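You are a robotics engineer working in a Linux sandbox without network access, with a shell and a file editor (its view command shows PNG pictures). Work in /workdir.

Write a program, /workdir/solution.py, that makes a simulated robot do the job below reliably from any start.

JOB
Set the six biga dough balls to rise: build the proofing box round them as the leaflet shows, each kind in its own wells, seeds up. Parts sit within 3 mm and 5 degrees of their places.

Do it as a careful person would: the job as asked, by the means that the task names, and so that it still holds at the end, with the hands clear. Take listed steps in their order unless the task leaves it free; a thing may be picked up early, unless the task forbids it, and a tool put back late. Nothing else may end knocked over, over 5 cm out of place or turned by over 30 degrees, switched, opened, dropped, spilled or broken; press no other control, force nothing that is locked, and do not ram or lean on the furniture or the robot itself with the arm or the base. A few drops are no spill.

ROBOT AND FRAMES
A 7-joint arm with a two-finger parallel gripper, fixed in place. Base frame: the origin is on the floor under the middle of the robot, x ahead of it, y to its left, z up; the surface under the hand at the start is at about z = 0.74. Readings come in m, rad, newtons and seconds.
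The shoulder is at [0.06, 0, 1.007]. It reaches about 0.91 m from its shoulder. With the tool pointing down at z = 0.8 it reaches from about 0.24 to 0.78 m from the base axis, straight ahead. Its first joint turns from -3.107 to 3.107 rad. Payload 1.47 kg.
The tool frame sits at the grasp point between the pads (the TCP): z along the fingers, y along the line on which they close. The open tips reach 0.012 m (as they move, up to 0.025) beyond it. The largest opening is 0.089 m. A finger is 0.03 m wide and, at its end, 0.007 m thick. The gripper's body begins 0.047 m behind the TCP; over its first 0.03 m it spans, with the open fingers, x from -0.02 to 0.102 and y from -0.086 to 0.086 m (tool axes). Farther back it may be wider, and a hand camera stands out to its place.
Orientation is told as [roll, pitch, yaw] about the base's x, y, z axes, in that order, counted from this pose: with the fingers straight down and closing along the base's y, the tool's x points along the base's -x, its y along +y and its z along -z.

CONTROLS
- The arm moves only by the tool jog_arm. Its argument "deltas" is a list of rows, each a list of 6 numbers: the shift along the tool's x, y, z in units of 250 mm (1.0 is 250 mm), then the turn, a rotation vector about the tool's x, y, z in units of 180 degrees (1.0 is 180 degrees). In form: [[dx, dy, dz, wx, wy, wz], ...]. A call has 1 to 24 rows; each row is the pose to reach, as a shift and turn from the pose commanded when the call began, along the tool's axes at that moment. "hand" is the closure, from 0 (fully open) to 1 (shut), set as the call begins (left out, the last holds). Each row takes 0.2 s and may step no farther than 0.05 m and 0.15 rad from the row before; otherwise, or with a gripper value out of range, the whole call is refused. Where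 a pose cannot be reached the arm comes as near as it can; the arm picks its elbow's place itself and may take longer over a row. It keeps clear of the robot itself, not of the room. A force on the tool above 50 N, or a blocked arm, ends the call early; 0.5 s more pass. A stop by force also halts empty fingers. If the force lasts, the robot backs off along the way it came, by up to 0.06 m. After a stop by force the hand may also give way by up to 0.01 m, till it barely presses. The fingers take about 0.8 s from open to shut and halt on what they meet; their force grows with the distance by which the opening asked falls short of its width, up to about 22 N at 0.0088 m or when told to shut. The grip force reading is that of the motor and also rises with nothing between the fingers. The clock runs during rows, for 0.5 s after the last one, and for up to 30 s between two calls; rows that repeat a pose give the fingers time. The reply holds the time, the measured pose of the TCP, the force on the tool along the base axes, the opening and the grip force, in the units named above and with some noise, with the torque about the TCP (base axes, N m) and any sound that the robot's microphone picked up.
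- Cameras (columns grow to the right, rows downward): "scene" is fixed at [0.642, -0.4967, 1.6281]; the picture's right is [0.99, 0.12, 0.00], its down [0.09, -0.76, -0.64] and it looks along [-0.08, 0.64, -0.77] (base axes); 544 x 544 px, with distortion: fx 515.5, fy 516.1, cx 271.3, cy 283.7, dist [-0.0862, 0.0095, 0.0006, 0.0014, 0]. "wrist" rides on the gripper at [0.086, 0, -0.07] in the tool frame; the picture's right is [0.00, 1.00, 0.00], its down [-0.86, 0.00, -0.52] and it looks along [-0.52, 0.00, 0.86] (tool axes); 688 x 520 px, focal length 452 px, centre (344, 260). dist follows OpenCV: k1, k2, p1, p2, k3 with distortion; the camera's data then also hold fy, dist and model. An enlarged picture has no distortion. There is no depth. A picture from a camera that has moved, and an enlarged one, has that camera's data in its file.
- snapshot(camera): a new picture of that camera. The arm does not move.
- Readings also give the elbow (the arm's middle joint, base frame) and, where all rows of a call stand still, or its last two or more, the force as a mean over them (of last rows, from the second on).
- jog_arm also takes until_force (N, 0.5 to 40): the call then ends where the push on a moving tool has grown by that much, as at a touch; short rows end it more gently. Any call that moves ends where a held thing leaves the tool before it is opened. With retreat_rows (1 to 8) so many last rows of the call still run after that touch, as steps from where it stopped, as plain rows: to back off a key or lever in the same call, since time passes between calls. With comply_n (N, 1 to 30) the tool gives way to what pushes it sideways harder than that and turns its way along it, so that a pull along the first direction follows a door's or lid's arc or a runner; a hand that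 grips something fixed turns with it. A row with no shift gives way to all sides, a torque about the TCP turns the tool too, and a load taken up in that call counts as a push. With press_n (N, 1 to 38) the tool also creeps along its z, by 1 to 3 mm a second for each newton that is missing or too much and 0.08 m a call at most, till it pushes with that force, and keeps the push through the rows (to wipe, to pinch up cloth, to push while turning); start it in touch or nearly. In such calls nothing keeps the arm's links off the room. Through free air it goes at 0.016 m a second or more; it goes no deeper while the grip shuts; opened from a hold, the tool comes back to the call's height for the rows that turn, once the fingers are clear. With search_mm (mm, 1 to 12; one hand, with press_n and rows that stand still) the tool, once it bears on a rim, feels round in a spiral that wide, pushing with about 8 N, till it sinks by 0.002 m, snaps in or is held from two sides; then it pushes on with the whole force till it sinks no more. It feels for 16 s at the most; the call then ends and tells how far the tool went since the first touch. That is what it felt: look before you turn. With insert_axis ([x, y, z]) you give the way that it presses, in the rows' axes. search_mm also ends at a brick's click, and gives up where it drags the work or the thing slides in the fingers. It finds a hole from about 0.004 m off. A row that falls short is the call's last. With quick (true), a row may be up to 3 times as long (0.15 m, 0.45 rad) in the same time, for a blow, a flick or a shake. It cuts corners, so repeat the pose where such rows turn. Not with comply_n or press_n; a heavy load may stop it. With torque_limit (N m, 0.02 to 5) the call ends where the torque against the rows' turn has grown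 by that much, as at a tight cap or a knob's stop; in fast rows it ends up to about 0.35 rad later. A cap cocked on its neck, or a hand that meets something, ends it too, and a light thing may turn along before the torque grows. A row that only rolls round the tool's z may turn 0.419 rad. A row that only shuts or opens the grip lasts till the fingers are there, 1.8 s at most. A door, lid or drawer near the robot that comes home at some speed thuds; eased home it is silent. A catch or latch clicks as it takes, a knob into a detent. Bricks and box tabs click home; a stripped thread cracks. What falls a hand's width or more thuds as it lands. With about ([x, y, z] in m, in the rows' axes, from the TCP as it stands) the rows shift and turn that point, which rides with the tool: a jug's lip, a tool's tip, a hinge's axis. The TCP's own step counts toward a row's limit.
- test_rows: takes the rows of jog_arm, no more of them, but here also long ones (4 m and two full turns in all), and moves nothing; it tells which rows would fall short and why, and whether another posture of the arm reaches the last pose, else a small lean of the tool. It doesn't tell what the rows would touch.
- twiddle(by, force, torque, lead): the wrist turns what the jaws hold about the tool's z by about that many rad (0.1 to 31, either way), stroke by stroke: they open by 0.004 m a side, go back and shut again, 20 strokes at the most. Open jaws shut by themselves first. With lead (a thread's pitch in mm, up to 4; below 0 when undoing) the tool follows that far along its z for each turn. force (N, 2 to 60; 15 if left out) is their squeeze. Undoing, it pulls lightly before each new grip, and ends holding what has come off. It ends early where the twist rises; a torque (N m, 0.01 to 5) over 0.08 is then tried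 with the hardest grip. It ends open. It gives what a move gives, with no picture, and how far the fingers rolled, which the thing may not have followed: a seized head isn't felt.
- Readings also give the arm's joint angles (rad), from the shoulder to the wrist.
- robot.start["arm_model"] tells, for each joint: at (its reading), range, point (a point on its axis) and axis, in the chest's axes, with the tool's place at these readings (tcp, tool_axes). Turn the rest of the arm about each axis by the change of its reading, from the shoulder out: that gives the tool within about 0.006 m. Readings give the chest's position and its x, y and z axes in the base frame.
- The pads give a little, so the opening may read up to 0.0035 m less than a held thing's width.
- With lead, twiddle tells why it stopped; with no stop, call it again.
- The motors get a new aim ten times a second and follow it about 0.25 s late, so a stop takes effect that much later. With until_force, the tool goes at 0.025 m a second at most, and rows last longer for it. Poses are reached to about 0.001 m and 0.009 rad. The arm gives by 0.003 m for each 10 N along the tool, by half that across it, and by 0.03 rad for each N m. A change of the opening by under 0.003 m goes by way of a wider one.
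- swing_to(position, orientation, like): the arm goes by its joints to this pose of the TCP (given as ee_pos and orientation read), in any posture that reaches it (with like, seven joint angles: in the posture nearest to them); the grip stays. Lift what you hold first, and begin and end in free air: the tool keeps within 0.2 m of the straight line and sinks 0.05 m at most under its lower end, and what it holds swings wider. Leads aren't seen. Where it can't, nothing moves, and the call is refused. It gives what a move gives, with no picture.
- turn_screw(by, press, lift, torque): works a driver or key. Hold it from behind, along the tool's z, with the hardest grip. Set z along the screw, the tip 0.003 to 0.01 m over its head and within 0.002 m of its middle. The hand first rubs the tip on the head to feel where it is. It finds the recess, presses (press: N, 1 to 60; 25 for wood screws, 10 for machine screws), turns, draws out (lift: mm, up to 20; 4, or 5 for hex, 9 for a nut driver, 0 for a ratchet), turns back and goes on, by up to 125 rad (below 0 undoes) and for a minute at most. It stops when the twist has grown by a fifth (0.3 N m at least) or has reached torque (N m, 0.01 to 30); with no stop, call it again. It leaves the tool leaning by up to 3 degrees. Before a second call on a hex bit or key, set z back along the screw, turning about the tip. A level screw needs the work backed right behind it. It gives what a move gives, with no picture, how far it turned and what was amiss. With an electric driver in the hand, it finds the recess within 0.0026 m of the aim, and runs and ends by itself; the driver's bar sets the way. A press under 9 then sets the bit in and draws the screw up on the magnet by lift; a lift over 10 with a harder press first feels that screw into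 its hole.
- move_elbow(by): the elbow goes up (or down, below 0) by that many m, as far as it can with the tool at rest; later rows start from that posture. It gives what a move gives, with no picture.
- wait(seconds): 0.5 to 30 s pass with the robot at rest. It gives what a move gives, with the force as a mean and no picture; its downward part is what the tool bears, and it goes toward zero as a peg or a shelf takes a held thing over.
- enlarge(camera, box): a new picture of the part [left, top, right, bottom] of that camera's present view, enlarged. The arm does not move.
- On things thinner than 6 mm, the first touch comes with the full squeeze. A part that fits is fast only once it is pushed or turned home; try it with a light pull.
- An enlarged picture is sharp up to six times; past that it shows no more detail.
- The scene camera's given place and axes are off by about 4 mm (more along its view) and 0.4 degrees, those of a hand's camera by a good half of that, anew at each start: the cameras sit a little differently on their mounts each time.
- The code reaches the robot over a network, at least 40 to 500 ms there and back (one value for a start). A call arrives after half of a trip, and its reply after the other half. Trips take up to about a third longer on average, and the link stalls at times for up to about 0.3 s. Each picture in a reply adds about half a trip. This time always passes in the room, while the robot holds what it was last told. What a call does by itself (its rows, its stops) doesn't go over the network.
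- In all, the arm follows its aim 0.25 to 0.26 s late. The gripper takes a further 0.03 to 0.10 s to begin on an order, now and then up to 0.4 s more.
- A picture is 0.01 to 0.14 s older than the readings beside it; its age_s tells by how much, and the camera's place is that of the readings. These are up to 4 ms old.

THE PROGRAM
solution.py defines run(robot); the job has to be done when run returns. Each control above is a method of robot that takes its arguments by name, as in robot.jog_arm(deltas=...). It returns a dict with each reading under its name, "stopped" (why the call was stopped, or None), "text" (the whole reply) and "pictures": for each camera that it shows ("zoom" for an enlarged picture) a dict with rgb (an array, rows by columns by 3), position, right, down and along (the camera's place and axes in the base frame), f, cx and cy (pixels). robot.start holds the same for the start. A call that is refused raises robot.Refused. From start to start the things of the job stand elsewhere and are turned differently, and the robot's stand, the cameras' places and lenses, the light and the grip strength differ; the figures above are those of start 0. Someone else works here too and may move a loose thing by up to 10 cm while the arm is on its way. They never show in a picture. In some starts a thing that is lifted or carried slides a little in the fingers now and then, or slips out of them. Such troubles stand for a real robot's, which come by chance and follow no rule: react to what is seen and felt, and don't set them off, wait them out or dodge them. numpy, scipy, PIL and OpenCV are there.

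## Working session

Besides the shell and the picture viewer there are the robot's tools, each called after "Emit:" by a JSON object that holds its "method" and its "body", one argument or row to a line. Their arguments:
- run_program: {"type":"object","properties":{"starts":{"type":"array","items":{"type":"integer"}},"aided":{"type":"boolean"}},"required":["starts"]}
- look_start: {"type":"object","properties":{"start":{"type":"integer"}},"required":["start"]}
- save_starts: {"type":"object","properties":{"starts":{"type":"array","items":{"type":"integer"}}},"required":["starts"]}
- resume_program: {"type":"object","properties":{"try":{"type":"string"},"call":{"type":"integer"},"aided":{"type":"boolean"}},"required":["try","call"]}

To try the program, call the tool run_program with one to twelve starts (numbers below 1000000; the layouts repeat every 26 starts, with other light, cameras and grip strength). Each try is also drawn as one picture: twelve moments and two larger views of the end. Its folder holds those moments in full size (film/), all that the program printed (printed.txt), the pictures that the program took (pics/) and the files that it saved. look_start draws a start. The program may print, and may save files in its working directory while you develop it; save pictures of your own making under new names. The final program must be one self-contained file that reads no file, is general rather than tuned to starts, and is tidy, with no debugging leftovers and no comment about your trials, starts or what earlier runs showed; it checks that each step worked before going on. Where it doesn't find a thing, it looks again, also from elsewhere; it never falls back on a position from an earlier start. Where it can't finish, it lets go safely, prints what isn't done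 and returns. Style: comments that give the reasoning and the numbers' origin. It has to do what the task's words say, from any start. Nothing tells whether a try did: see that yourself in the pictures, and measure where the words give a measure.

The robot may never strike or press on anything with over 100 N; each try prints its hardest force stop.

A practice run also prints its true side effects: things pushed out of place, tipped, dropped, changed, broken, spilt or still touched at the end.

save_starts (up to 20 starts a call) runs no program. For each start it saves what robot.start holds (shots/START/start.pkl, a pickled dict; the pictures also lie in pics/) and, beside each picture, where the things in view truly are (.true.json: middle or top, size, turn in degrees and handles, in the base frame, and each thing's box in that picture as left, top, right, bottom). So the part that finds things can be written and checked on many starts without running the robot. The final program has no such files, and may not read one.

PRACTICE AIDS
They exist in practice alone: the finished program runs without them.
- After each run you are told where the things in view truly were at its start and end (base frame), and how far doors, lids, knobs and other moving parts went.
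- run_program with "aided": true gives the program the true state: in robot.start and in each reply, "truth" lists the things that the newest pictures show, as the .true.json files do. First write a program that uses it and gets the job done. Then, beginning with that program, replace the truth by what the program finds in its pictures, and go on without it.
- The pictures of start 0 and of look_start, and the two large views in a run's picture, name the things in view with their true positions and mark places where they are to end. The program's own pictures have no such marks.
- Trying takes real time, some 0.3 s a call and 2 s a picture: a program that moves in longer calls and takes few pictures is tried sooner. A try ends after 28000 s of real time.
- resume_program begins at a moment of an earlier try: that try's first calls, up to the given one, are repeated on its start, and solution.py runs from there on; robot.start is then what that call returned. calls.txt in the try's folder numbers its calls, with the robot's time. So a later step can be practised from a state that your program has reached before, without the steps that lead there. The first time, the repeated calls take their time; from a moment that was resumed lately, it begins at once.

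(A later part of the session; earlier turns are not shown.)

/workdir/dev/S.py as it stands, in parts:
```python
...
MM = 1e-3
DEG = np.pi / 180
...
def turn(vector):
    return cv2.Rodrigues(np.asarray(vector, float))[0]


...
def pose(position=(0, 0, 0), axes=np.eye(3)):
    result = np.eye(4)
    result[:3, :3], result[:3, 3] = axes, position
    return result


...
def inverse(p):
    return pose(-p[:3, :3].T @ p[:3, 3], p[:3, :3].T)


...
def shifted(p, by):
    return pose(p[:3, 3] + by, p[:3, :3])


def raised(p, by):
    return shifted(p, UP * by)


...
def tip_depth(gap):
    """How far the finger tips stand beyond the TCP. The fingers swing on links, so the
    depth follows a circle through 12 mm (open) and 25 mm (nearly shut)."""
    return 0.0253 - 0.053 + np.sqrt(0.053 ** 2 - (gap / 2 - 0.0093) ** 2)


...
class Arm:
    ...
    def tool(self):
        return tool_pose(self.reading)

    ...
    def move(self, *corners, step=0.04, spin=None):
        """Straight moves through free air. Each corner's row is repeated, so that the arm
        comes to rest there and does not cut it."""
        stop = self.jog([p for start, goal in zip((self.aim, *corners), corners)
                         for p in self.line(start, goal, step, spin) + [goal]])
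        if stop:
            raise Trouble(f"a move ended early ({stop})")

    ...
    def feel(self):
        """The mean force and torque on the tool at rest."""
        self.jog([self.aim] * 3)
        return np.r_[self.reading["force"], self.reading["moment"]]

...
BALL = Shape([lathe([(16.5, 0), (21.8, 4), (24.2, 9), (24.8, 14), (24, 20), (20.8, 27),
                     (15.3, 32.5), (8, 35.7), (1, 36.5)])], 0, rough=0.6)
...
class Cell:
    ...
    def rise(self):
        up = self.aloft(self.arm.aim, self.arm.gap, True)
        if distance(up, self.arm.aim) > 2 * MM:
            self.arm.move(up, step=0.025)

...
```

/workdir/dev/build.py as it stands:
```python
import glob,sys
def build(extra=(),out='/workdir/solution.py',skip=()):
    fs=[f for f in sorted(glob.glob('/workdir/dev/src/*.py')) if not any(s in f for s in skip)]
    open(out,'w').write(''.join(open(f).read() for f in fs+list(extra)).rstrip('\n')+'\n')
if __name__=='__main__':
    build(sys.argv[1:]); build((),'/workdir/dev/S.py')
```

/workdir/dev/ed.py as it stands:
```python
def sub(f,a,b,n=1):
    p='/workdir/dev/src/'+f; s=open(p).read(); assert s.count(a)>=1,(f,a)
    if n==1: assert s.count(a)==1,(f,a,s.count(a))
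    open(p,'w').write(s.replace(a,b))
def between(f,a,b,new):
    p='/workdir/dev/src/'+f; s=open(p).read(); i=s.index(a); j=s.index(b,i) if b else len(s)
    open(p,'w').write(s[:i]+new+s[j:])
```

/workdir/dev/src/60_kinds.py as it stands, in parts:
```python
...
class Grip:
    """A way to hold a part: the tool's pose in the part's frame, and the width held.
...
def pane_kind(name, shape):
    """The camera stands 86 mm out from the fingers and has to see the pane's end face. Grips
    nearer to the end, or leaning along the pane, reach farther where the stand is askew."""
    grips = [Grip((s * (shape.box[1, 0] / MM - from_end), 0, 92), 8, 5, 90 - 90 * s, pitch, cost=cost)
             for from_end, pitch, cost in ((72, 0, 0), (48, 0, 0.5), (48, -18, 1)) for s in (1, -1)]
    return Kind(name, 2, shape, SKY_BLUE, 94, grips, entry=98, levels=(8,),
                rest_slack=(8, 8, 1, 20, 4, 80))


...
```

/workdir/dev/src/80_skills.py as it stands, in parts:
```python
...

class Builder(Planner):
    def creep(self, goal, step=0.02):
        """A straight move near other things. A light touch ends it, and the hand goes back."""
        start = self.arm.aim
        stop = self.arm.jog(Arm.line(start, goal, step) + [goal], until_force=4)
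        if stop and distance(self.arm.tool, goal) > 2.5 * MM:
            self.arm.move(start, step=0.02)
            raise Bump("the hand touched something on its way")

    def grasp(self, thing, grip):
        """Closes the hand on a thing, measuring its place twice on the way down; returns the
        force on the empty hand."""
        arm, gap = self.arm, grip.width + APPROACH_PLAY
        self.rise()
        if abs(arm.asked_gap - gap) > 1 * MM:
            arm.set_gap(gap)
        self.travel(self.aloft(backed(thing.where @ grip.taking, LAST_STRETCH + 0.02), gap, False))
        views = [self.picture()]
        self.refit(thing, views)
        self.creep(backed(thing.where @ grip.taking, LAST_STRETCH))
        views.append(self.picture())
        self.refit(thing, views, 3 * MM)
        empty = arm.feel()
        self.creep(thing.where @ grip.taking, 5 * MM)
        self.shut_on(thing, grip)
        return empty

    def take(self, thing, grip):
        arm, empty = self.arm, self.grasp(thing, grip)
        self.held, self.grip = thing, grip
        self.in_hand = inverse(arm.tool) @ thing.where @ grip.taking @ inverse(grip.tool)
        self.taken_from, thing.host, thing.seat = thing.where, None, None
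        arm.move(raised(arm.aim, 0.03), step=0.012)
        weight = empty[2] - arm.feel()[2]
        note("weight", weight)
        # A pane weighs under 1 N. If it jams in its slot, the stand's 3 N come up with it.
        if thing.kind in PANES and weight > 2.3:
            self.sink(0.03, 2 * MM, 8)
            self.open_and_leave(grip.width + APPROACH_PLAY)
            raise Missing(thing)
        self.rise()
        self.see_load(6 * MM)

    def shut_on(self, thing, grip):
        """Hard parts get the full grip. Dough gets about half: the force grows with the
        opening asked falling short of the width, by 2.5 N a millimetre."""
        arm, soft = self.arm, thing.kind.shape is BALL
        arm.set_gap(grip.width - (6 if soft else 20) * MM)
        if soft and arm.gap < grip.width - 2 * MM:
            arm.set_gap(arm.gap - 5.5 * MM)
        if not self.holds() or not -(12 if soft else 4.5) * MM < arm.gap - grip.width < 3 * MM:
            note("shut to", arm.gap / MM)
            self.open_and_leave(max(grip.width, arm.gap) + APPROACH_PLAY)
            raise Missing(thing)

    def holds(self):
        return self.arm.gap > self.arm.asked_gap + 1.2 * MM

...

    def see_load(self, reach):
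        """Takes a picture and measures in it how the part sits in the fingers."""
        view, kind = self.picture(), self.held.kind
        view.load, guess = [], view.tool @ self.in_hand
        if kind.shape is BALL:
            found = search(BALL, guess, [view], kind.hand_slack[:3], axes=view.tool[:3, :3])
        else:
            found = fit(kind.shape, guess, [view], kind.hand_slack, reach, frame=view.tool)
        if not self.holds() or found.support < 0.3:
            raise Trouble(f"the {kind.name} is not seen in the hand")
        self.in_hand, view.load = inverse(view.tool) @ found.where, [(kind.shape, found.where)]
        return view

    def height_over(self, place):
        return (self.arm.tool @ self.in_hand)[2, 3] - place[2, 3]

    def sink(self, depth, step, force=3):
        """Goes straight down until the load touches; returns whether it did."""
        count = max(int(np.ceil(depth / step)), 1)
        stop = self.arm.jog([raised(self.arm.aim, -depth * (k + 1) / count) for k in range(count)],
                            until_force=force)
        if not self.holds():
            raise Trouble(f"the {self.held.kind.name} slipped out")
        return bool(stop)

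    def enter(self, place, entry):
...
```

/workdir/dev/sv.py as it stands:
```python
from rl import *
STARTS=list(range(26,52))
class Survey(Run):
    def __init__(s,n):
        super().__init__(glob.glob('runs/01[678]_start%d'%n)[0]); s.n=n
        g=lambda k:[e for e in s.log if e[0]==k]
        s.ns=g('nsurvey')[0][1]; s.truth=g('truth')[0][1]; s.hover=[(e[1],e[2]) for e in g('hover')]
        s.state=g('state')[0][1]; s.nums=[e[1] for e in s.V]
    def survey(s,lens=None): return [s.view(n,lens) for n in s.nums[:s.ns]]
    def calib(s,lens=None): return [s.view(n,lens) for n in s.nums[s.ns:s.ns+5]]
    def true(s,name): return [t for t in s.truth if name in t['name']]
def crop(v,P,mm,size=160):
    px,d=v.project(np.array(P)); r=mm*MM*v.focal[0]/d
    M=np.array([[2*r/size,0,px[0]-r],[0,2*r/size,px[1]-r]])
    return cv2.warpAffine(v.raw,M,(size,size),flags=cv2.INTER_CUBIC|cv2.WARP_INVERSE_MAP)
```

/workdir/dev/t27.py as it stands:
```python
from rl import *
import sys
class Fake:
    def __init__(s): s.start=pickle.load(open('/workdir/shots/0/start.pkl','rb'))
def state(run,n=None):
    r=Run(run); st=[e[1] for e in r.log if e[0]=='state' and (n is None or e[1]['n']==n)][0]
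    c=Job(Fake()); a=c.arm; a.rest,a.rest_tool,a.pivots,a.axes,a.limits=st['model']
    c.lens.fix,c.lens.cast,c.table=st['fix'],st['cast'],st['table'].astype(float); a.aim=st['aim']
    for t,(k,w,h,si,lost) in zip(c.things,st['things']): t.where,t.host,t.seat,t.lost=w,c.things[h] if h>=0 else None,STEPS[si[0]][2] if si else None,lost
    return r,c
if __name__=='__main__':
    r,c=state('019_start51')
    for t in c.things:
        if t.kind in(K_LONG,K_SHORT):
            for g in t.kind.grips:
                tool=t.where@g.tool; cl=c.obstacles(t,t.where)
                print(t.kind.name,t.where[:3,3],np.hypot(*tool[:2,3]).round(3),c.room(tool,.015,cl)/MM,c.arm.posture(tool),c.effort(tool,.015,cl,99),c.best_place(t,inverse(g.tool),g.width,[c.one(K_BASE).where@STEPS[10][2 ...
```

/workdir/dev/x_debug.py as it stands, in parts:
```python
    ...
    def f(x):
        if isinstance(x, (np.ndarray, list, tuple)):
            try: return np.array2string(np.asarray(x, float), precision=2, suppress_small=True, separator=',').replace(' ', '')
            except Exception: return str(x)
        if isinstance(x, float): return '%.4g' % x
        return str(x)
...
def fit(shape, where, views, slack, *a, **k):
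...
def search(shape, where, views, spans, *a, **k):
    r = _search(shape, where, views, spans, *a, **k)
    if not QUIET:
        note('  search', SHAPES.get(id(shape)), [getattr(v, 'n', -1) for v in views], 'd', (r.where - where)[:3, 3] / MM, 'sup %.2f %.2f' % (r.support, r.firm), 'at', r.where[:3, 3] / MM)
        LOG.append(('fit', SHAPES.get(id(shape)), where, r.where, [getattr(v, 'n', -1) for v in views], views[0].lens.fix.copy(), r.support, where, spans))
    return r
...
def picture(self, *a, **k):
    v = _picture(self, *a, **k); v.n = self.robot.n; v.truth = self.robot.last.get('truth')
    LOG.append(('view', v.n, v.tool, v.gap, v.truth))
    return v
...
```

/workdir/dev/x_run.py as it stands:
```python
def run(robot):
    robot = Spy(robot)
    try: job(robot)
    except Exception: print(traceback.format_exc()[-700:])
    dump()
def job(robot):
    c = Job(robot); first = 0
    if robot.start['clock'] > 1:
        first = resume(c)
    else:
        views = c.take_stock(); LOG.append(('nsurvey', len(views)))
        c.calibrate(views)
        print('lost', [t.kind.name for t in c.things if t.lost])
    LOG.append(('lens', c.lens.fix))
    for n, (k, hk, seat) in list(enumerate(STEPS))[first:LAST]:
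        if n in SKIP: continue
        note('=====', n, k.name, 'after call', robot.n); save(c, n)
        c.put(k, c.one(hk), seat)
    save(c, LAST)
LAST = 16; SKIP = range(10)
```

View /workdir/start0/pics/000_scene.png

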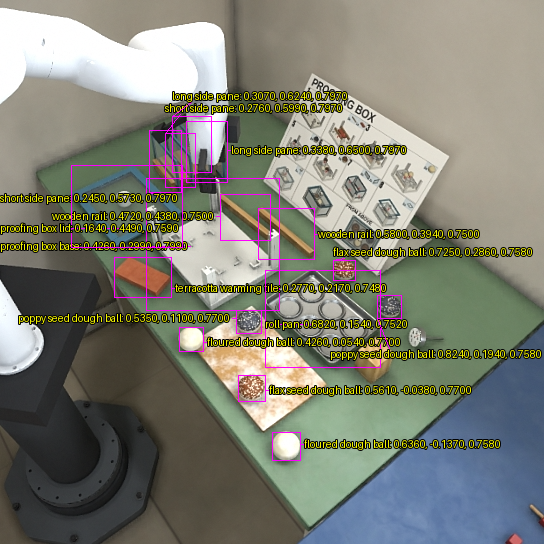

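```bash
cd /workdir; ls runs; cat dev/t29.py dev/par.sh dev/t30.py dev/t34.py; ls shots | head -60 | tr '\n' ' '; cat shots/0/*scene*.true.json 2>/dev/null | head -c 1500; ls shots/0 shots/0/pics
```

```text
003_start0
004_start0
005_start0
006_start0
007_start0
007_start11
007_start14
008_start0
008_start11
008_start22
009_start11
009_start22
010_start0
011_start0
012_start0
013_start0
014_start0
015_start0
016_start26
016_start27
016_start28
016_start29
016_start30
016_start31
016_start32
016_start33
016_start34
017_start35
017_start36
017_start37
017_start38
017_start39
017_start40
017_start41
017_start42
017_start43
018_start44
018_start45
018_start46
018_start47
018_start48
018_start49
018_start50
018_start51
019_start34
019_start51
020_start26
020_start49
021_start49
022_start26
022_start44
from t27 import *
from sv import *
import time
def scene(n):
    s=Survey(n); c=Job(Fake()); res=pickle.load(open('/tmp/det%d.pkl'%n,'rb'))
    vs=s.survey(); s.lens.balance(vs); c.table=Overhead(vs,WORKSPACE).bare_table()
    for k in KINDS:
        ts=[t for t in c.things if t.kind is k]; T=s.true(k.name); ws=[w for nm,w in res if nm==k.name]
        if len(T)==k.count and k is not K_THERMOMETER: ws=[level(*t['centre'][:2],t['centre'][2]-t['size'][2]/2,t['yaw']*DEG) for t in T]
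        for t,w in zip(ts,ws): c.relocate(t,w); t.lost=False
    return c
def gs(t,g):
    tool=t.where@g.taking; return '%.0f/%.0f'%(lean_of(tool)/DEG,lean_of(g.tool)/DEG)+('c%.1f'%g.cost if g.cost>.35 else '')
if __name__=='__main__':
  for n in map(int,sys.argv[1:]):
    c=scene(n); out=[]; t0=time.time()
    for k,hk,seat in STEPS:
        host=c.one(hk); goal=host.where@seat; got=[]
        c.take=lambda t,g:got.append((t,g)); 
        def lay(places):
            t,g=got[-1]; p=c.best_place(t,inverse(g.tool),g.width,places)[1]; out.append('STAGE(%s>%.0f t%.0f)'%(gs(t,g),lean_of(p@g.tool)/DEG,tilt_of(p)/DEG)); c.relocate(t,p)
        c.lay_down=lay
        for _ in range(2):
            try: c.fetch(k,host,seat); t,g=got[-1]; out.append(k.name[:2]+gs(t,g)); t.where=goal; t.host=host; t.seat=seat; break
            except Missing: got[-1][0].lost=False
            except Bump:
                out.append('FAIL:'+k.name[:6]); ts=[t for t in c.things if t.kind is k and not t.host]
                if ts: ts[0].where=goal; ts[0].host=host; ts[0].lost=False
                break
    print(n,'%.0fs'%(time.time()-t0),' '.join(o for o in out if not o.endswith('0/0') or len(o)>5),flush=True)
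#!/bin/bash
# par.sh script : runs it on all survey starts, in two halves
export OMP_NUM_THREADS=1 OPENBLAS_NUM_THREADS=1
python3 $1 $(seq 26 38) > /tmp/a.txt 2>&1 & python3 $1 $(seq 39 51) > /tmp/b.txt 2>&1; wait; cat /tmp/a.txt /tmp/b.txt
from t29 import *
def why(c,t,where,top=6,width=APPROACH_PLAY):
    cl=c.obstacles(t,where); rows=[]
    for g in t.kind.grips:
        tool=where@g.taking
        if lean_of(tool)>1.1: continue
        q=c.arm.posture(tool,-9); 
        if q is None: continue
        rm=c.room(tool,g.width+width,cl)
        rows.append((-min(rm,.003),lean_of(tool),'lean %.0f w%.0f room %.1f'%(lean_of(tool)/DEG,g.width/MM,rm/MM),q,c.arm.posture(raised(tool,.03),-9),c.arm.posture(c.arm.within_reach(at_height(tool,c.ceiling()+.1)),-9),c.effort(tool,g.width+width,cl,99)))
    for r in sorted(rows,key=lambda r:r[:2])[:top]: print('  ',*r[2:])
if __name__=='__main__':
    c=scene(27); t=c.one(K_TILE); print(t.where[:3,3]); why(c,t,t.where,3)
    c=scene(42); 
    for t in c.things:
        if t.kind is FLOURED: print(t.where[:3,3]); why(c,t,t.where,3)
    c=scene(32); t=c.one(K_THERMOMETER); print(t.where[:3]); why(c,t,t.where)
from t29 import *
for n in map(int,sys.argv[1:]):
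    c=scene(n); panes=[t for t in c.things if t.kind in(K_LONG,K_SHORT)]
    panes.sort(key=lambda t:c.arm.bearing(t.where[:3,3])[1])
    mid=np.mean([t.where[:3,3] for t in panes],0); nrm=unit(panes[0].where[:3,3]-panes[-1].where[:3,3])
    rack=level(*mid[:2],TABLE,yaw_of(panes[0].where)); R=c.one(K_RACK)
    need=[]
    for t in panes:
        for d in range(0,150,5):
            w=shifted(t.where,nrm*d*MM)
            if any(all(c.arm.posture(p,sp) is not None for p,sp in((w@g.tool,SP),(raised(w@g.tool,.03),SP))) for g in t.kind.grips if g.cost<1 for SP in[.12]): break
        need.append(d)
    pts=np.vstack([apply(rack,RACK.cloud)]+[t.cloud for t in panes]); out=[]
    for k in(K_LID,K_BASE):
        o=c.one(k); tree=KDTree(o.cloud)
        out.append(next((d for d in range(0,200,5) if tree.query((pts+nrm*d*MM)[::3],distance_upper_bound=.004)[0].min()<.004),999))
    print(n,''.join(t.kind.name[0] for t in panes),'need',need,'room lid,base',out,'rack err',None if R.lost else (inverse(rack)@R.where)[:2,3].round(3),'angle %.0f'%(wrap(np.arctan2(*-nrm[1::-1])-c.arm.bearing(mid)[0])/DEG),flush=True)
0 1 10 11 12 13 14 15 16 17 18 19 2 20 21 22 23 24 25 3 4 5 6 7 8 9 shots/0:
pics
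start.pkl

shots/0/pics:
000_scene.json
000_scene.png
000_scene.true.json
000_wrist.json
000_wrist.png
000_wrist.true.json
```

```bash
cd /workdir; grep -h "  fit \|  search " runs/01[0-5]*/log.txt runs/02*/log.txt | awk '{k=$2; for(i=1;i<=NF;i++) if($i=="sup"){s=$(i+1); f=$(i+2)}; print k, s, f}' | sort | awk '{a[$1]=a[$1]" "$2} END{for(k in a){n=split(a[k],v," "); printf "%s n=%d: ",k,n; for(i=1;i<=n;i+=int(n/14)+1) printf "%s ", v[i]; print ""}}'; tail -60 runs/020_start49/log.txt | cut -c1-170
```

```text
BLOCK n=58: 0.10 0.18 0.28 0.57 0.78 0.80 0.85 0.86 0.94 0.98 1.00 1.00 
LID n=80: 0.03 0.19 0.23 0.29 0.32 0.40 0.71 0.81 0.84 0.88 0.94 0.96 0.96 0.97 
RACK n=64: 0.04 0.19 0.26 0.33 0.35 0.47 0.50 0.51 0.53 0.54 0.55 0.59 0.61 
BASE n=195: 0.00 0.09 0.20 0.75 0.80 0.85 0.88 0.91 0.93 0.94 0.95 0.95 0.97 1.00 
BALL n=271: 0.00 0.32 0.38 0.42 0.50 0.63 0.68 0.70 0.72 0.74 0.77 0.79 0.82 0.97 
THERMOMETER n=7168: 0.00 0.20 0.23 0.26 0.28 0.31 0.33 0.34 0.36 0.38 0.40 0.42 0.45 0.51 
RAIL n=138: 0.03 0.40 0.46 0.74 0.78 0.81 0.84 0.87 0.90 0.92 0.94 0.96 0.98 1.00 
BOARD n=64: 0.03 0.21 0.27 0.31 0.38 0.48 0.72 0.79 0.86 0.90 0.93 0.93 0.95 
TILE n=83: 0.24 0.29 0.33 0.75 0.84 0.93 0.96 0.98 0.98 0.99 0.99 1.00 1.00 1.00 
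SHORT_PANE n=136: 0.00 0.15 0.21 0.56 0.58 0.62 0.63 0.67 0.69 0.70 0.71 0.73 0.79 0.99 
PAN n=111: 0.05 0.17 0.21 0.31 0.77 0.82 0.83 0.86 0.87 0.88 0.90 0.92 0.94 0.96 
LONG_PANE n=347: 0.01 0.06 0.08 0.11 0.12 0.13 0.17 0.19 0.23 0.27 0.59 0.74 0.96 0.99 
LEAFLET n=58: 0.05 0.08 0.10 0.17 0.29 0.61 0.64 0.65 0.66 0.72 0.73 0.75 
#281 484.5 jog_arm 2  [233.8,481.,972.3] F [0.7,0.8,-1.4] [-0.02,-0.02,-0.01] gap 4.9/27N q3 0.13 
#282 485.4 jog_arm 2 {'until_force': 4} [233.7,481.,972.3] F [-0.8,-1.,-0.5] [0.,-0.03,0.05] gap 4.9/26N q3 0.13 
#283 snapshot {'camera': 'wrist'}
  fit SHORT_PANE [283.] d [-0.21,0.26,-0.38] [2.4,-2.76,0.56] sup 0.99 0.98 at [238.26,486.71,863.25] 44.95
  fit BASE [271.,283.] d [0.03,-0.11,-0.] [0.,-0.,1.56] sup 0.77 0.55 at [319.58,404.45,740.74] -44.95
settle [-0.74,-0.8,0.37] [-2.26,1.13,1.85]
#284 486.8 jog_arm 2  [231.4,480.6,972.7] F [-0.3,0.1,-0.9] [0.02,0.,0.02] gap 4.9/26N q3 0.13 
settle [1.57,-0.4,-0.03] [-2.26,1.12,0.85]
#285 487.8 jog_arm 2  [232.8,480.6,972.5] F [-0.2,0.5,-1.3] [0.03,-0.04,-0.03] gap 4.9/27N q3 0.13 
settle [0.08,-0.47,0.16] [-2.97,1.83,2.85]
#286 488.9 jog_arm 3  [232.7,480.6,972.5] F [1.,0.2,-1.] [0.02,-0.01,0.05] gap 4.9/27N q3 0.13 
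#287 491.1 jog_arm 8 {'until_force': 3} [232.8,481.5,964.7] F [0.4,0.,-0.2] [0.,-0.02,-0.02] gap 4.9/26N q3 0.13 
#288 492.3 jog_arm 3  [232.9,481.4,964.8] F [-0.2,0.4,-1.3] [0.06,0.,0.] gap 4.9/27N q3 0.13 
entry False [-1.2,0.2,-0.3,0.04,0.01,-0.05] -0.0212 -2.857
#289 496.6 jog_arm 19 {'until_force': 3} [234.2,480.6,875.6] F [2.1,1.8,0.] [-0.02,0.01,0.] gap 4.9/26N q3 0.15 
#290 499.2 jog_arm 9 {'until_force': 3} [233.8,480.5,867.] F [-0.2,-0.4,0.5] [0.05,-0.03,0.02] gap 4.9/27N q3 0.15 stopped in row 9: the force on the tool changed by as m
left -2.657
#291 500.4 jog_arm 1 {'hand': 0.8986486486486487} [233.8,480.5,867.] F [0.5,0.3,0.3] [-0.01,-0.02,-0.02] gap 7.9/0N q3 0.15 
#292 502.0 jog_arm 5  [233.9,480.7,907.2] F [-0.7,0.,0.2] [-0.02,0.,0.] gap 7.9/0N q3 0.16 
#293 snapshot {'camera': 'wrist'}
  fit BASE [293.] d [-0.08,-0.77,0.] [0.,-0.,1.16] sup 0.75 0.73 at [318.98,403.97,740.74] -44.88
  fit SHORT_PANE [293.] d [-2.16,-0.33,0.] [-0.34,-0.31,-1.83] sup 0.98 0.75 at [235.8,483.68,760.62] 45.01
check [-2.16,-0.33,0.01] 0.1046 0.0262
===== 14 proofing box lid after call 293
#294 503.6 jog_arm 1 {'hand': 0.5} [233.9,480.7,906.9] F [-0.2,-1.2,-0.4] [0.03,0.,-0.01] gap 44.7/0N q3 0.16 
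#295 505.1 swing_to 0  [34.2,579.6,897.4] F [-0.9,1.3,1.4] [0.02,0.01,0.] gap 44.7/0N q3 0.05 
#296 snapshot {'camera': 'wrist'}
  fit LID [296.] d [-2.12,-4.63,1.86] [0.77,-0.09,18.84] sup 0.52 0.50 at [28.52,577.92,739.82] -55.60
#297 509.1 jog_arm 6 {'until_force': 4} [27.7,578.8,824.2] F [0.1,-0.6,-0.7] [-0.04,0.01,-0.01] gap 44.7/0N q3 0.08 
#298 snapshot {'camera': 'wrist'}
  fit LID [296.,298.] d [0.06,1.02,0.45] [2.62,-0.01,-2.25] sup 0.36 0.40 at [29.4,578.44,740.27] -55.72
#299 511.9 jog_arm 10 {'until_force': 4} [30.1,578.4,785.4] F [0.,0.2,0.6] [0.02,-0.02,-0.02] gap 44.7/0N q3 0.08 
#300 512.9 jog_arm 1 {'hand': 0.8378378378378378} [30.2,578.3,785.5] F [0.2,0.7,-0.5] [0.16,0.09,0.05] gap 33.9/28N q3 0.08 
#301 514.5 jog_arm 5  [28.8,578.1,814.4] F [-1.1,-0.3,-4.4] [-0.03,0.08,-0.03] gap 33.9/28N q3 0.06 
#302 516.5 jog_arm 7  [29.1,577.8,920.2] F [0.7,-0.3,-1.8] [0.,0.01,0.02] gap 33.9/28N q3 0.09 
#303 521.4 jog_arm 20  [318.9,456.2,919.4] F [1.7,2.4,-3.] [0.35,-0.08,0.34] gap 33.3/28N q3 -0.41  heard: thud
#304 522.8 jog_arm 4  [354.9,440.1,920.7] F [1.3,3.,-0.8] [0.3,-0.16,0.19] gap 33.3/28N q3 -0.46  heard: thud
#305 snapshot {'camera': 'wrist'}
  fit LID [305.] d [-1.39,0.28,-4.63] [5.07,54.64,-17.52] sup 0.05 0.04 at [356.97,441.36,880.23] 136.36
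TROUBLE the proofing box lid is not seen in the hand
#306 524.1 jog_arm 2  [355.,440.,920.7] F [1.8,3.5,-2.] [0.29,-0.16,0.16] gap 33.3/28N q3 -0.46 
#307 snapshot {'camera': 'wrist'}
  fit LID [307.] d [0.89,-0.03,-2.36] [0.3,-4.45,-4.02] sup 0.05 0.03 at [356.78,441.05,877.86] 135.60
TROUBLE the proofing box lid is not seen in the hand
#308 525.4 jog_arm 2  [355.,440.,920.6] F [1.3,2.9,-1.8] [0.33,-0.17,0.21] gap 33.3/28N q3 -0.46 
#309 snapshot {'camera': 'wrist'}
  fit LID [309.] d [0.18,0.02,-1.33] [-1.38,-10.78,-5.82] sup 0.05 0.03 at [356.18,440.28,876.71] 135.70
TROUBLE the proofing box lid is not seen in the hand
#310 526.8 jog_arm 2  [355.,439.9,920.6] F [1.8,3.7,-2.3] [0.32,-0.18,0.15] gap 33.3/28N q3 -0.46 
#311 snapshot {'camera': 'wrist'}
  fit LID [311.] d [-2.38,0.17,-2.07] [-6.65,9.02,4.87] sup 0.06 0.03 at [355.28,438.7,877.43] 135.09
TROUBLE the proofing box lid is not seen in the hand
#312 528.1 jog_arm 2  [355.,439.9,920.5] F [2.1,3.8,-2.3] [0.32,-0.18,0.22] gap 33.3/28N q3 -0.46 
#313 snapshot {'camera': 'wrist'}
  fit LID [313.] d [1.68,0.06,-1.47] [2.99,0.93,-27.] sup 0.03 0.03 at [357.55,441.68,876.79] 136.92
TROUBLE the proofing box lid is not seen in the hand
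#314 529.4 jog_arm 2  [355.,439.9,920.5] F [1.6,3.7,-2.3] [0.34,-0.21,0.2] gap 33.3/28N q3 -0.46 
#315 snapshot {'camera': 'wrist'}
  fit LID [315.] d [-1.38,0.18,-4.78] [4.2,58.62,-19.94] sup 0.06 0.05 at [357.22,441.28,880.2] 136.51
TROUBLE the proofing box lid is not seen in the hand
```

```bash
cd /workdir/dev && python3 - <<'E'
from ed import *
sub('60_kinds.py','Grip((s * (shape.box[1, 0] / MM - from_end), 0, 92)','Grip((s * (from_end - shape.box[1, 0] / MM), 0, 92)')
sub('80_skills.py','''        """Closes the hand on a thing, measuring its place twice on the way down; returns the
        force on the empty hand."""''','''        """Closes the hand on a thing, measuring its place twice on the way down."""''')
sub('80_skills.py','''        empty = arm.feel()
        self.creep(thing.where @ grip.taking, 5 * MM)
        self.shut_on(thing, grip)
        return empty
''','''        self.creep(thing.where @ grip.taking, 5 * MM)
        self.shut_on(thing, grip)
''')
between('80_skills.py','    def take(self, thing, grip):','    def shut_on','''    def take(self, thing, grip):
        arm = self.arm
        self.grasp(thing, grip)
        self.held, self.grip = thing, grip
        self.in_hand = inverse(arm.tool) @ thing.where @ grip.taking @ inverse(grip.tool)
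        self.taken_from, thing.host, thing.seat = thing.where, None, None
        arm.move(raised(arm.aim, 0.03), step=0.012)
        self.rise()
        self.see_load(6 * MM)

''')
between('80_skills.py','    def see_load','    def height_over','''    def see_load(self, reach):
        """Takes a picture and measures in it how the part sits in the fingers."""
        view, kind = self.picture(), self.held.kind
        view.load = []

        def measure(slid=0.0, swung=0.0):
            pads = pose((0, 0, tip_depth(view.gap) - 7 * MM))
            guess = (view.tool @ pads @ pose(axes=turn((0, swung, 0))) @ inverse(pads)
                     @ shifted(self.in_hand, -slid * view.tool[2, :3]))
            if kind.shape is BALL:
                return search(BALL, guess, [view], kind.hand_slack[:3], axes=view.tool[:3, :3])
            return fit(kind.shape, guess, [view], kind.hand_slack, reach, frame=view.tool @ pads)

        found = measure()
        if found.support < 0.55 and self.holds():
            # It may have slid down between the pads, or swung about the line that joins them.
            swings = [0] if kind.shape is BALL else np.arange(-28, 29, 4) * DEG
            found = max([found] + [measure(slid * MM, swung) for slid in (0, 6) for swung in swings],
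                        key=lambda f: f.support)
        if not self.holds() or found.support < 0.3:
            raise Unseen(f"the {kind.name} is not seen in the hand")
        self.in_hand, view.load = inverse(view.tool) @ found.where, [(kind.shape, found.where)]
        return view

''')
sub('80_skills.py','''class Builder(Planner):''','''class Unseen(Trouble):
    """The camera does not find the part in the fingers."""


class Builder(Planner):''')
E
cd .. && python3 dev/build.py dev/x_debug.py dev/x_run.py
```

```text
(no output)
```

Emit:
{"method": "run_program", "body": {
  "starts": [26,44,49,33]
}}

```text
start 26: the program ran to its end; ended at 990 s after 383 calls; force stops 0; side effects: none; picture: runs/023_start26/film.png
truly, at the start (base frame, m): proofing box base middle [0.426, 0.299, 0.799], turned -45.0 degrees; terracotta warming tile middle [0.277, 0.217, 0.748], turned 157.0 degrees; roll pan middle [0.682, 0.154, 0.752], turned -42.0 degrees; wooden rail middle [0.472, 0.438, 0.75], turned 139.0 degrees; wooden rail middle [0.58, 0.394, 0.75], turned -44.0 degrees; floured dough ball middle [0.426, 0.054, 0.77], turned -169.0 degrees; floured dough ball middle [0.636, -0.137, 0.758], turned 97.0 degrees; poppy seed dough ball middle [0.824, 0.194, 0.758], turned 147.0 degrees; poppy seed dough ball middle [0.535, 0.11, 0.77], turned -45.0 degrees; flax seed dough ball middle [0.561, -0.038, 0.77], turned -15.0 degrees; flax seed dough ball middle [0.725, 0.286, 0.758], turned 23.0 degrees; short side pane middle [0.245, 0.573, 0.797], turned -50.0 degrees; short side pane middle [0.276, 0.599, 0.797], turned -50.0 degrees; long side pane middle [0.307, 0.624, 0.797], turned -50.0 degrees; long side pane middle [0.338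, 0.65, 0.797], turned -50.0 degrees; proofing box lid middle [0.164, 0.449, 0.759], turned -44.0 degrees
truly, at the end (base frame, m): proofing box base middle [0.426, 0.299, 0.799], turned -45.0 degrees; terracotta warming tile middle [0.277, 0.217, 0.748], turned 157.0 degrees; roll pan middle [0.682, 0.154, 0.752], turned -42.0 degrees; wooden rail middle [0.58, 0.394, 0.75], turned -44.0 degrees; floured dough ball middle [0.426, 0.054, 0.77], turned -169.0 degrees; floured dough ball middle [0.636, -0.137, 0.758], turned 97.0 degrees; poppy seed dough ball middle [0.824, 0.194, 0.758], turned 147.0 degrees; poppy seed dough ball middle [0.535, 0.11, 0.77], turned -45.0 degrees; flax seed dough ball middle [0.561, -0.038, 0.77], turned -15.0 degrees; flax seed dough ball middle [0.725, 0.286, 0.758], turned 23.0 degrees; short side pane middle [0.507, 0.217, 0.809], turned 45.0 degrees; short side pane middle [0.345, 0.38, 0.809], turned -135.0 degrees; long side pane middle [0.365, 0.239, 0.809], turned -45.0 degrees; long side pane middle [0.487, 0.358, 0.809], turned -45.0 degrees; proofing box lid middle [0.425, 0.3, 0.868], turned 135.0 degrees; dial thermometer middle [0.905, 0.125, 0.753], turned -95.0 degrees
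lost ['leaflet']
Trying again: the proofing box lid is not where it was.
Trying again: there is no way to take the proofing box lid.
Trying again: there is no way to take the proofing box lid.
Trying again: there is no way to take the proofing box lid.
Trying again: there is no way to take the proofing box lid.
Trying again: there is no way to take the proofing box lid.
Traceback (most recent call last):
  File "solution.py", line 1817, in run
    try: job(robot)
         ~~~^^^^^^^
  File "solution.py", line 1832, in job
    c.put(k, c.one(hk), seat)
    ~~~~~^^^^^^^^^^^^^^^^^^^^
  File "solution.py", line 1743, in put
    raise Trouble(f"the {kind.name} is not in its place")
<run_path>.Trouble: the proofing box lid is not in its place

start 44: the program ran to its end; ended at 1032 s after 381 calls; force stops 0; side effects: none; picture: runs/023_start44/film.png
truly, at the start (base frame, m): proofing box base middle [0.423, 0.382, 0.799], turned -43.0 degrees; terracotta warming tile middle [0.319, 0.242, 0.748], turned -49.0 degrees; roll pan middle [0.686, 0.232, 0.752], turned -49.0 degrees; wooden rail middle [0.476, 0.519, 0.75], turned -42.0 degrees; wooden rail middle [0.533, 0.543, 0.75], turned 140.0 degrees; floured dough ball middle [0.557, -0.035, 0.763], turned -31.0 degrees; floured dough ball middle [0.613, 0.1, 0.77], turned 17.0 degrees; poppy seed dough ball middle [0.554, 0.17, 0.77], turned 80.0 degrees; poppy seed dough ball middle [0.248, 0.351, 0.758], turned -102.0 degrees; flax seed dough ball middle [0.66, -0.042, 0.758], turned -104.0 degrees; flax seed dough ball middle [0.433, 0.177, 0.758], turned 46.0 degrees; short side pane middle [0.27, 0.616, 0.797], turned -26.0 degrees; short side pane middle [0.287, 0.652, 0.797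], turned -26.0 degrees; long side pane middle [0.305, 0.688, 0.797], turned -26.0 degrees; long side pane middle [0.323, 0.724, 0.797], turned -26.0 degrees; proofing box lid middle [0.139, 0.52, 0.759], turned -49.0 degrees
truly, at the end (base frame, m): proofing box base middle [0.424, 0.383, 0.799], turned -43.0 degrees; terracotta warming tile middle [0.319, 0.242, 0.748], turned -49.0 degrees; roll pan middle [0.686, 0.232, 0.752], turned -49.0 degrees; wooden rail middle [0.476, 0.519, 0.75], turned -42.0 degrees; wooden rail middle [0.533, 0.543, 0.75], turned 140.0 degrees; floured dough ball middle [0.557, -0.035, 0.763], turned -31.0 degrees; floured dough ball middle [0.613, 0.1, 0.77], turned 17.0 degrees; poppy seed dough ball middle [0.554, 0.17, 0.77], turned 80.0 degrees; poppy seed dough ball middle [0.248, 0.351, 0.758], turned -102.0 degrees; flax seed dough ball middle [0.66, -0.042, 0.758], turned -104.0 degrees; flax seed dough ball middle [0.433, 0.177, 0.758], turned 46.0 degrees; short side pane middle [0.242, 0.577, 0.763], turned -41.0 degrees; short side pane middle [0.509, 0.305, 0.809], turned -133.0 degrees; long side pane middle [0.367, 0.321, 0.809], turned -43.0 degrees; long side pane middle [0.482, 0.445, 0.809], turned -43.0 degrees; proofing box lid middle [0.116, 0.491, 0.759], turned -50.0 degrees
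lost []
Trying again: the long side pane is not where it was.
Trying again: the long side pane is not where it was.
Trying again: a move ended early (stopped in row 6: the held thing left the tool; the commanded pose is now the measured one).
Trying again: there is no way to take the short side pane.
Trying again: there is no way to take the short side pane.
Trying again: there is no way to take the short side pane.
Trying again: there is no way to take the short side pane.
Trying again: there is no way to take the short side pane.
Trying again: there is no way to take the short side pane.
Traceback (most recent call last):
  File "solution.py", line 1817, in run
    try: job(robot)
         ~~~^^^^^^^
  File "solution.py", line 1832, in job
    c.put(k, c.one(hk), seat)
    ~~~~~^^^^^^^^^^^^^^^^^^^^
  File "solution.py", line 1743, in put
    raise Trouble(f"the {kind.name} is not in its place")
<run_path>.Trouble: the short side pane is not in its place

start 49: the program ran to its end; ended at 356 s after 202 calls; force stops 0; side effects: none; picture: runs/023_start49/film.png
truly, at the start (base frame, m): proofing box base middle [0.32, 0.405, 0.799], turned -45.0 degrees; terracotta warming tile middle [0.164, 0.338, 0.748], turned 122.0 degrees; roll pan middle [0.621, 0.293, 0.752], turned -46.0 degrees; wooden rail middle [0.386, 0.536, 0.75], turned 137.0 degrees; wooden rail middle [0.481, 0.554, 0.75], turned -47.0 degrees; floured dough ball middle [0.308, 0.142, 0.763], turned 106.0 degrees; floured dough ball middle [0.704, 0.066, 0.758], turned -122.0 degrees; poppy seed dough ball middle [0.4, 0.128, 0.77], turned -52.0 degrees; poppy seed dough ball middle [0.516, 0.146, 0.77], turned -146.0 degrees; flax seed dough ball middle [0.475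, -0.026, 0.762], turned -75.0 degrees; flax seed dough ball middle [0.272, 0.238, 0.758], turned -30.0 degrees; short side pane middle [0.196, 0.655, 0.797], turned -33.0 degrees; short side pane middle [0.218, 0.689, 0.797], turned -33.0 degrees; long side pane middle [0.24, 0.722, 0.797], turned -33.0 degrees; long side pane middle [0.262, 0.755, 0.797], turned -33.0 degrees; proofing box lid middle [0.035, 0.58, 0.759], turned -57.0 degrees
truly, at the end (base frame, m): proofing box base middle [0.321, 0.405, 0.799], turned -45.0 degrees; terracotta warming tile middle [0.164, 0.338, 0.748], turned 122.0 degrees; roll pan middle [0.621, 0.293, 0.752], turned -46.0 degrees; wooden rail middle [0.386, 0.536, 0.75], turned 137.0 degrees; wooden rail middle [0.481, 0.554, 0.75], turned -47.0 degrees; floured dough ball middle [0.308, 0.142, 0.763], turned 106.0 degrees; floured dough ball middle [0.704, 0.066, 0.758], turned -122.0 degrees; poppy seed dough ball middle [0.4, 0.128, 0.77], turned -52.0 degrees; poppy seed dough ball middle [0.516, 0.146, 0.77], turned -146.0 degrees; flax seed dough ball middle [0.475, -0.026, 0.762], turned -75.0 degrees; flax seed dough ball middle [0.272, 0.238, 0.758], turned -30.0 degrees; short side pane middle [0.402, 0.324, 0.809], turned -135.0 degrees; short side pane middle [0.24, 0.487, 0.809], turned 45.0 degrees; long side pane middle [0.261, 0.345, 0.809], turned -45.0 degrees; long side pane middle [0.381, 0.465, 0.809], turned -45.0 degrees; proofing box lid middle [0.32, 0.407, 0.868], turned 135.0 degrees
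lost []
Trying again: the proofing box lid is not where it was.

start 33: the program ran to its end; ended at 987 s after 521 calls; force stops 0; side effects: proof meter is still touched; picture: runs/023_start33/film.png
truly, at the start (base frame, m): proofing box base middle [0.463, -0.09, 0.799], turned -90.0 degrees; terracotta warming tile middle [0.306, -0.109, 0.748], turned -116.0 degrees; roll pan middle [0.539, -0.367, 0.752], turned -93.0 degrees; wooden rail middle [0.606, -0.035, 0.75], turned -93.0 degrees; wooden rail middle [0.655, -0.115, 0.75], turned -84.0 degrees; floured dough ball middle [0.4, -0.405, 0.77], turned -96.0 degrees; floured dough ball middle [0.683, -0.354, 0.758], turned -38.0 degrees; poppy seed dough ball middle [0.411, -0.289, 0.77], turned -47.0 degrees; poppy seed dough ball middle [0.377, -0.496, 0.77], turned 82.0 degrees; flax seed dough ball middle [0.625, -0.532, 0.758], turned -61.0 degrees; flax seed dough ball middle [0.47, -0.52, 0.758], turned 156.0 degrees; short side pane middle [0.526, 0.2, 0.797], turned -77.0 degrees; short side pane middle [0.565, 0.21, 0.797], turned -77.0 degrees; long side pane middle [0.604, 0.219, 0.797], turned -77.0 degrees; long side pane middle [0.643, 0.228, 0.797], turned -77.0 degrees; proofing box lid middle [0.376, 0.201, 0.759], turned -88.0 degrees
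truly, at the end (base frame, m): proofing box base middle [0.463, -0.09, 0.799], turned -90.0 degrees; terracotta warming tile middle [0.306, -0.109, 0.748], turned -116.0 degrees; roll pan middle [0.539, -0.367, 0.752], turned -93.0 degrees; wooden rail middle [0.606, -0.035, 0.75], turned -93.0 degrees; wooden rail middle [0.655, -0.115, 0.75], turned -84.0 degrees; floured dough ball middle [0.4, -0.405, 0.77], turned -96.0 degrees; floured dough ball middle [0.683, -0.354, 0.758], turned -38.0 degrees; poppy seed dough ball middle [0.411, -0.289, 0.77], turned -47.0 degrees; poppy seed dough ball middle [0.377, -0.496, 0.77], turned 82.0 degrees; flax seed dough ball middle [0.625, -0.532, 0.758], turned -61.0 degrees; flax seed dough ball middle [0.47, -0.52, 0.758], turned 156.0 degrees; short side pane middle [0.463, 0.025, 0.809], turned -180.0 degrees; short side pane middle [0.463, -0.205, 0.809], turned 180.0 degrees; long side pane middle [0.547, -0.09, 0.809], turned 90.0 degrees; long side pane middle [0.377, -0.09, 0.809], turned 90.0 degrees; proofing box lid middle [0.463, -0.091, 0.868], turned 90.0 degrees
lost []
Trying again: the proofing box lid lies 2.3 mm off.
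Trying again: the dial thermometer is not where it was.
Trying again: the dial thermometer does not go in.
Trying again: the dial thermometer lies 8.7 mm off.
Trying again: the proofing box lid is not where it was.
Trying again: the dial thermometer does not go in.
Trying again: the proofing box lid is not where it was.
Traceback (most recent call last):
  File "solution.py", line 1817, in run
    try: job(robot)
         ~~~^^^^^^^
  File "solution.py", line 1832, in job
    c.put(k, c.one(hk), seat)
    ~~~~~^^^^^^^^^^^^^^^^^^^^
  File "solution.py", line 1743, in put
    raise Trouble(f"the {kind.name} is not in its place")
<run_path>.Trouble: the dial thermometer is not in its place
```

View /workdir/runs/023_start44/film.png

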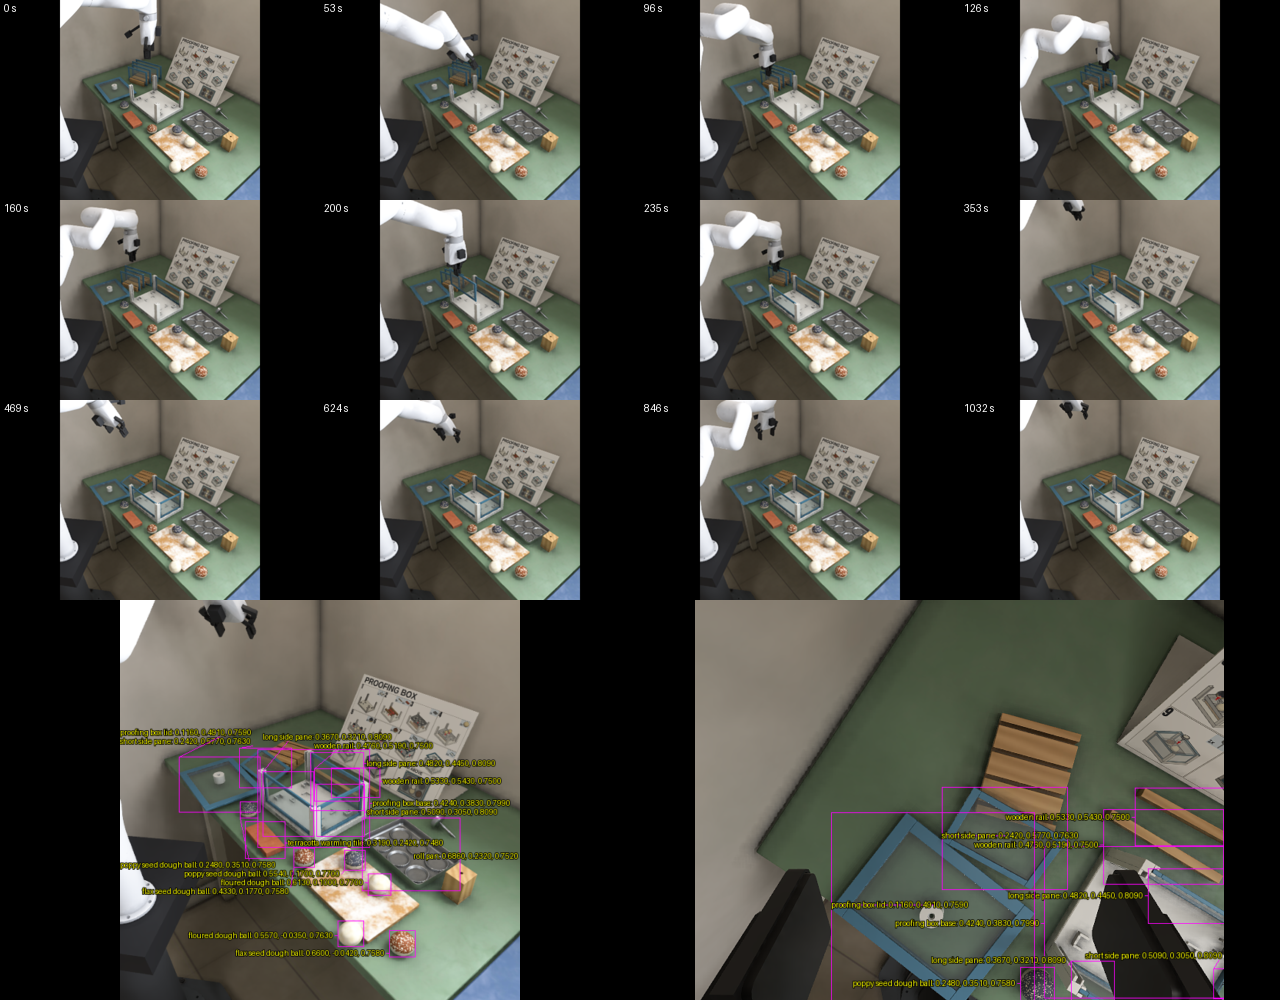

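```bash
cd /workdir; grep -n "=====\|TROUBLE\|slid\|heard\|check" runs/023_start44/log.txt | cut -c1-200 | head -40
```

```text
565:===== 10 long side pane after call 22
576:slid 73.88 75
586:TROUBLE the long side pane is not where it was
642:check [0.83,-0.45,0.] 0.01289 0.07081
643:===== 11 long side pane after call 68
651:TROUBLE the long side pane is not where it was
713:check [-0.03,0.6,0.] 0.04318 0.06288
714:===== 12 short side pane after call 103
725:slid -75.89 0
738:TROUBLE a move ended early (stopped in row 6: the held thing left the tool; the commanded pose is now the measured one)
1693:slid 1.61 0
1735:check [0.9,-0.42,-0.] 0.1331 0.04776
1736:===== 13 short side pane after call 188
1737:TROUBLE there is no way to take the short side pane
2679:TROUBLE there is no way to take the short side pane
3609:TROUBLE there is no way to take the short side pane
4539:TROUBLE there is no way to take the short side pane
5469:TROUBLE there is no way to take the short side pane
6399:TROUBLE there is no way to take the short side pane
```

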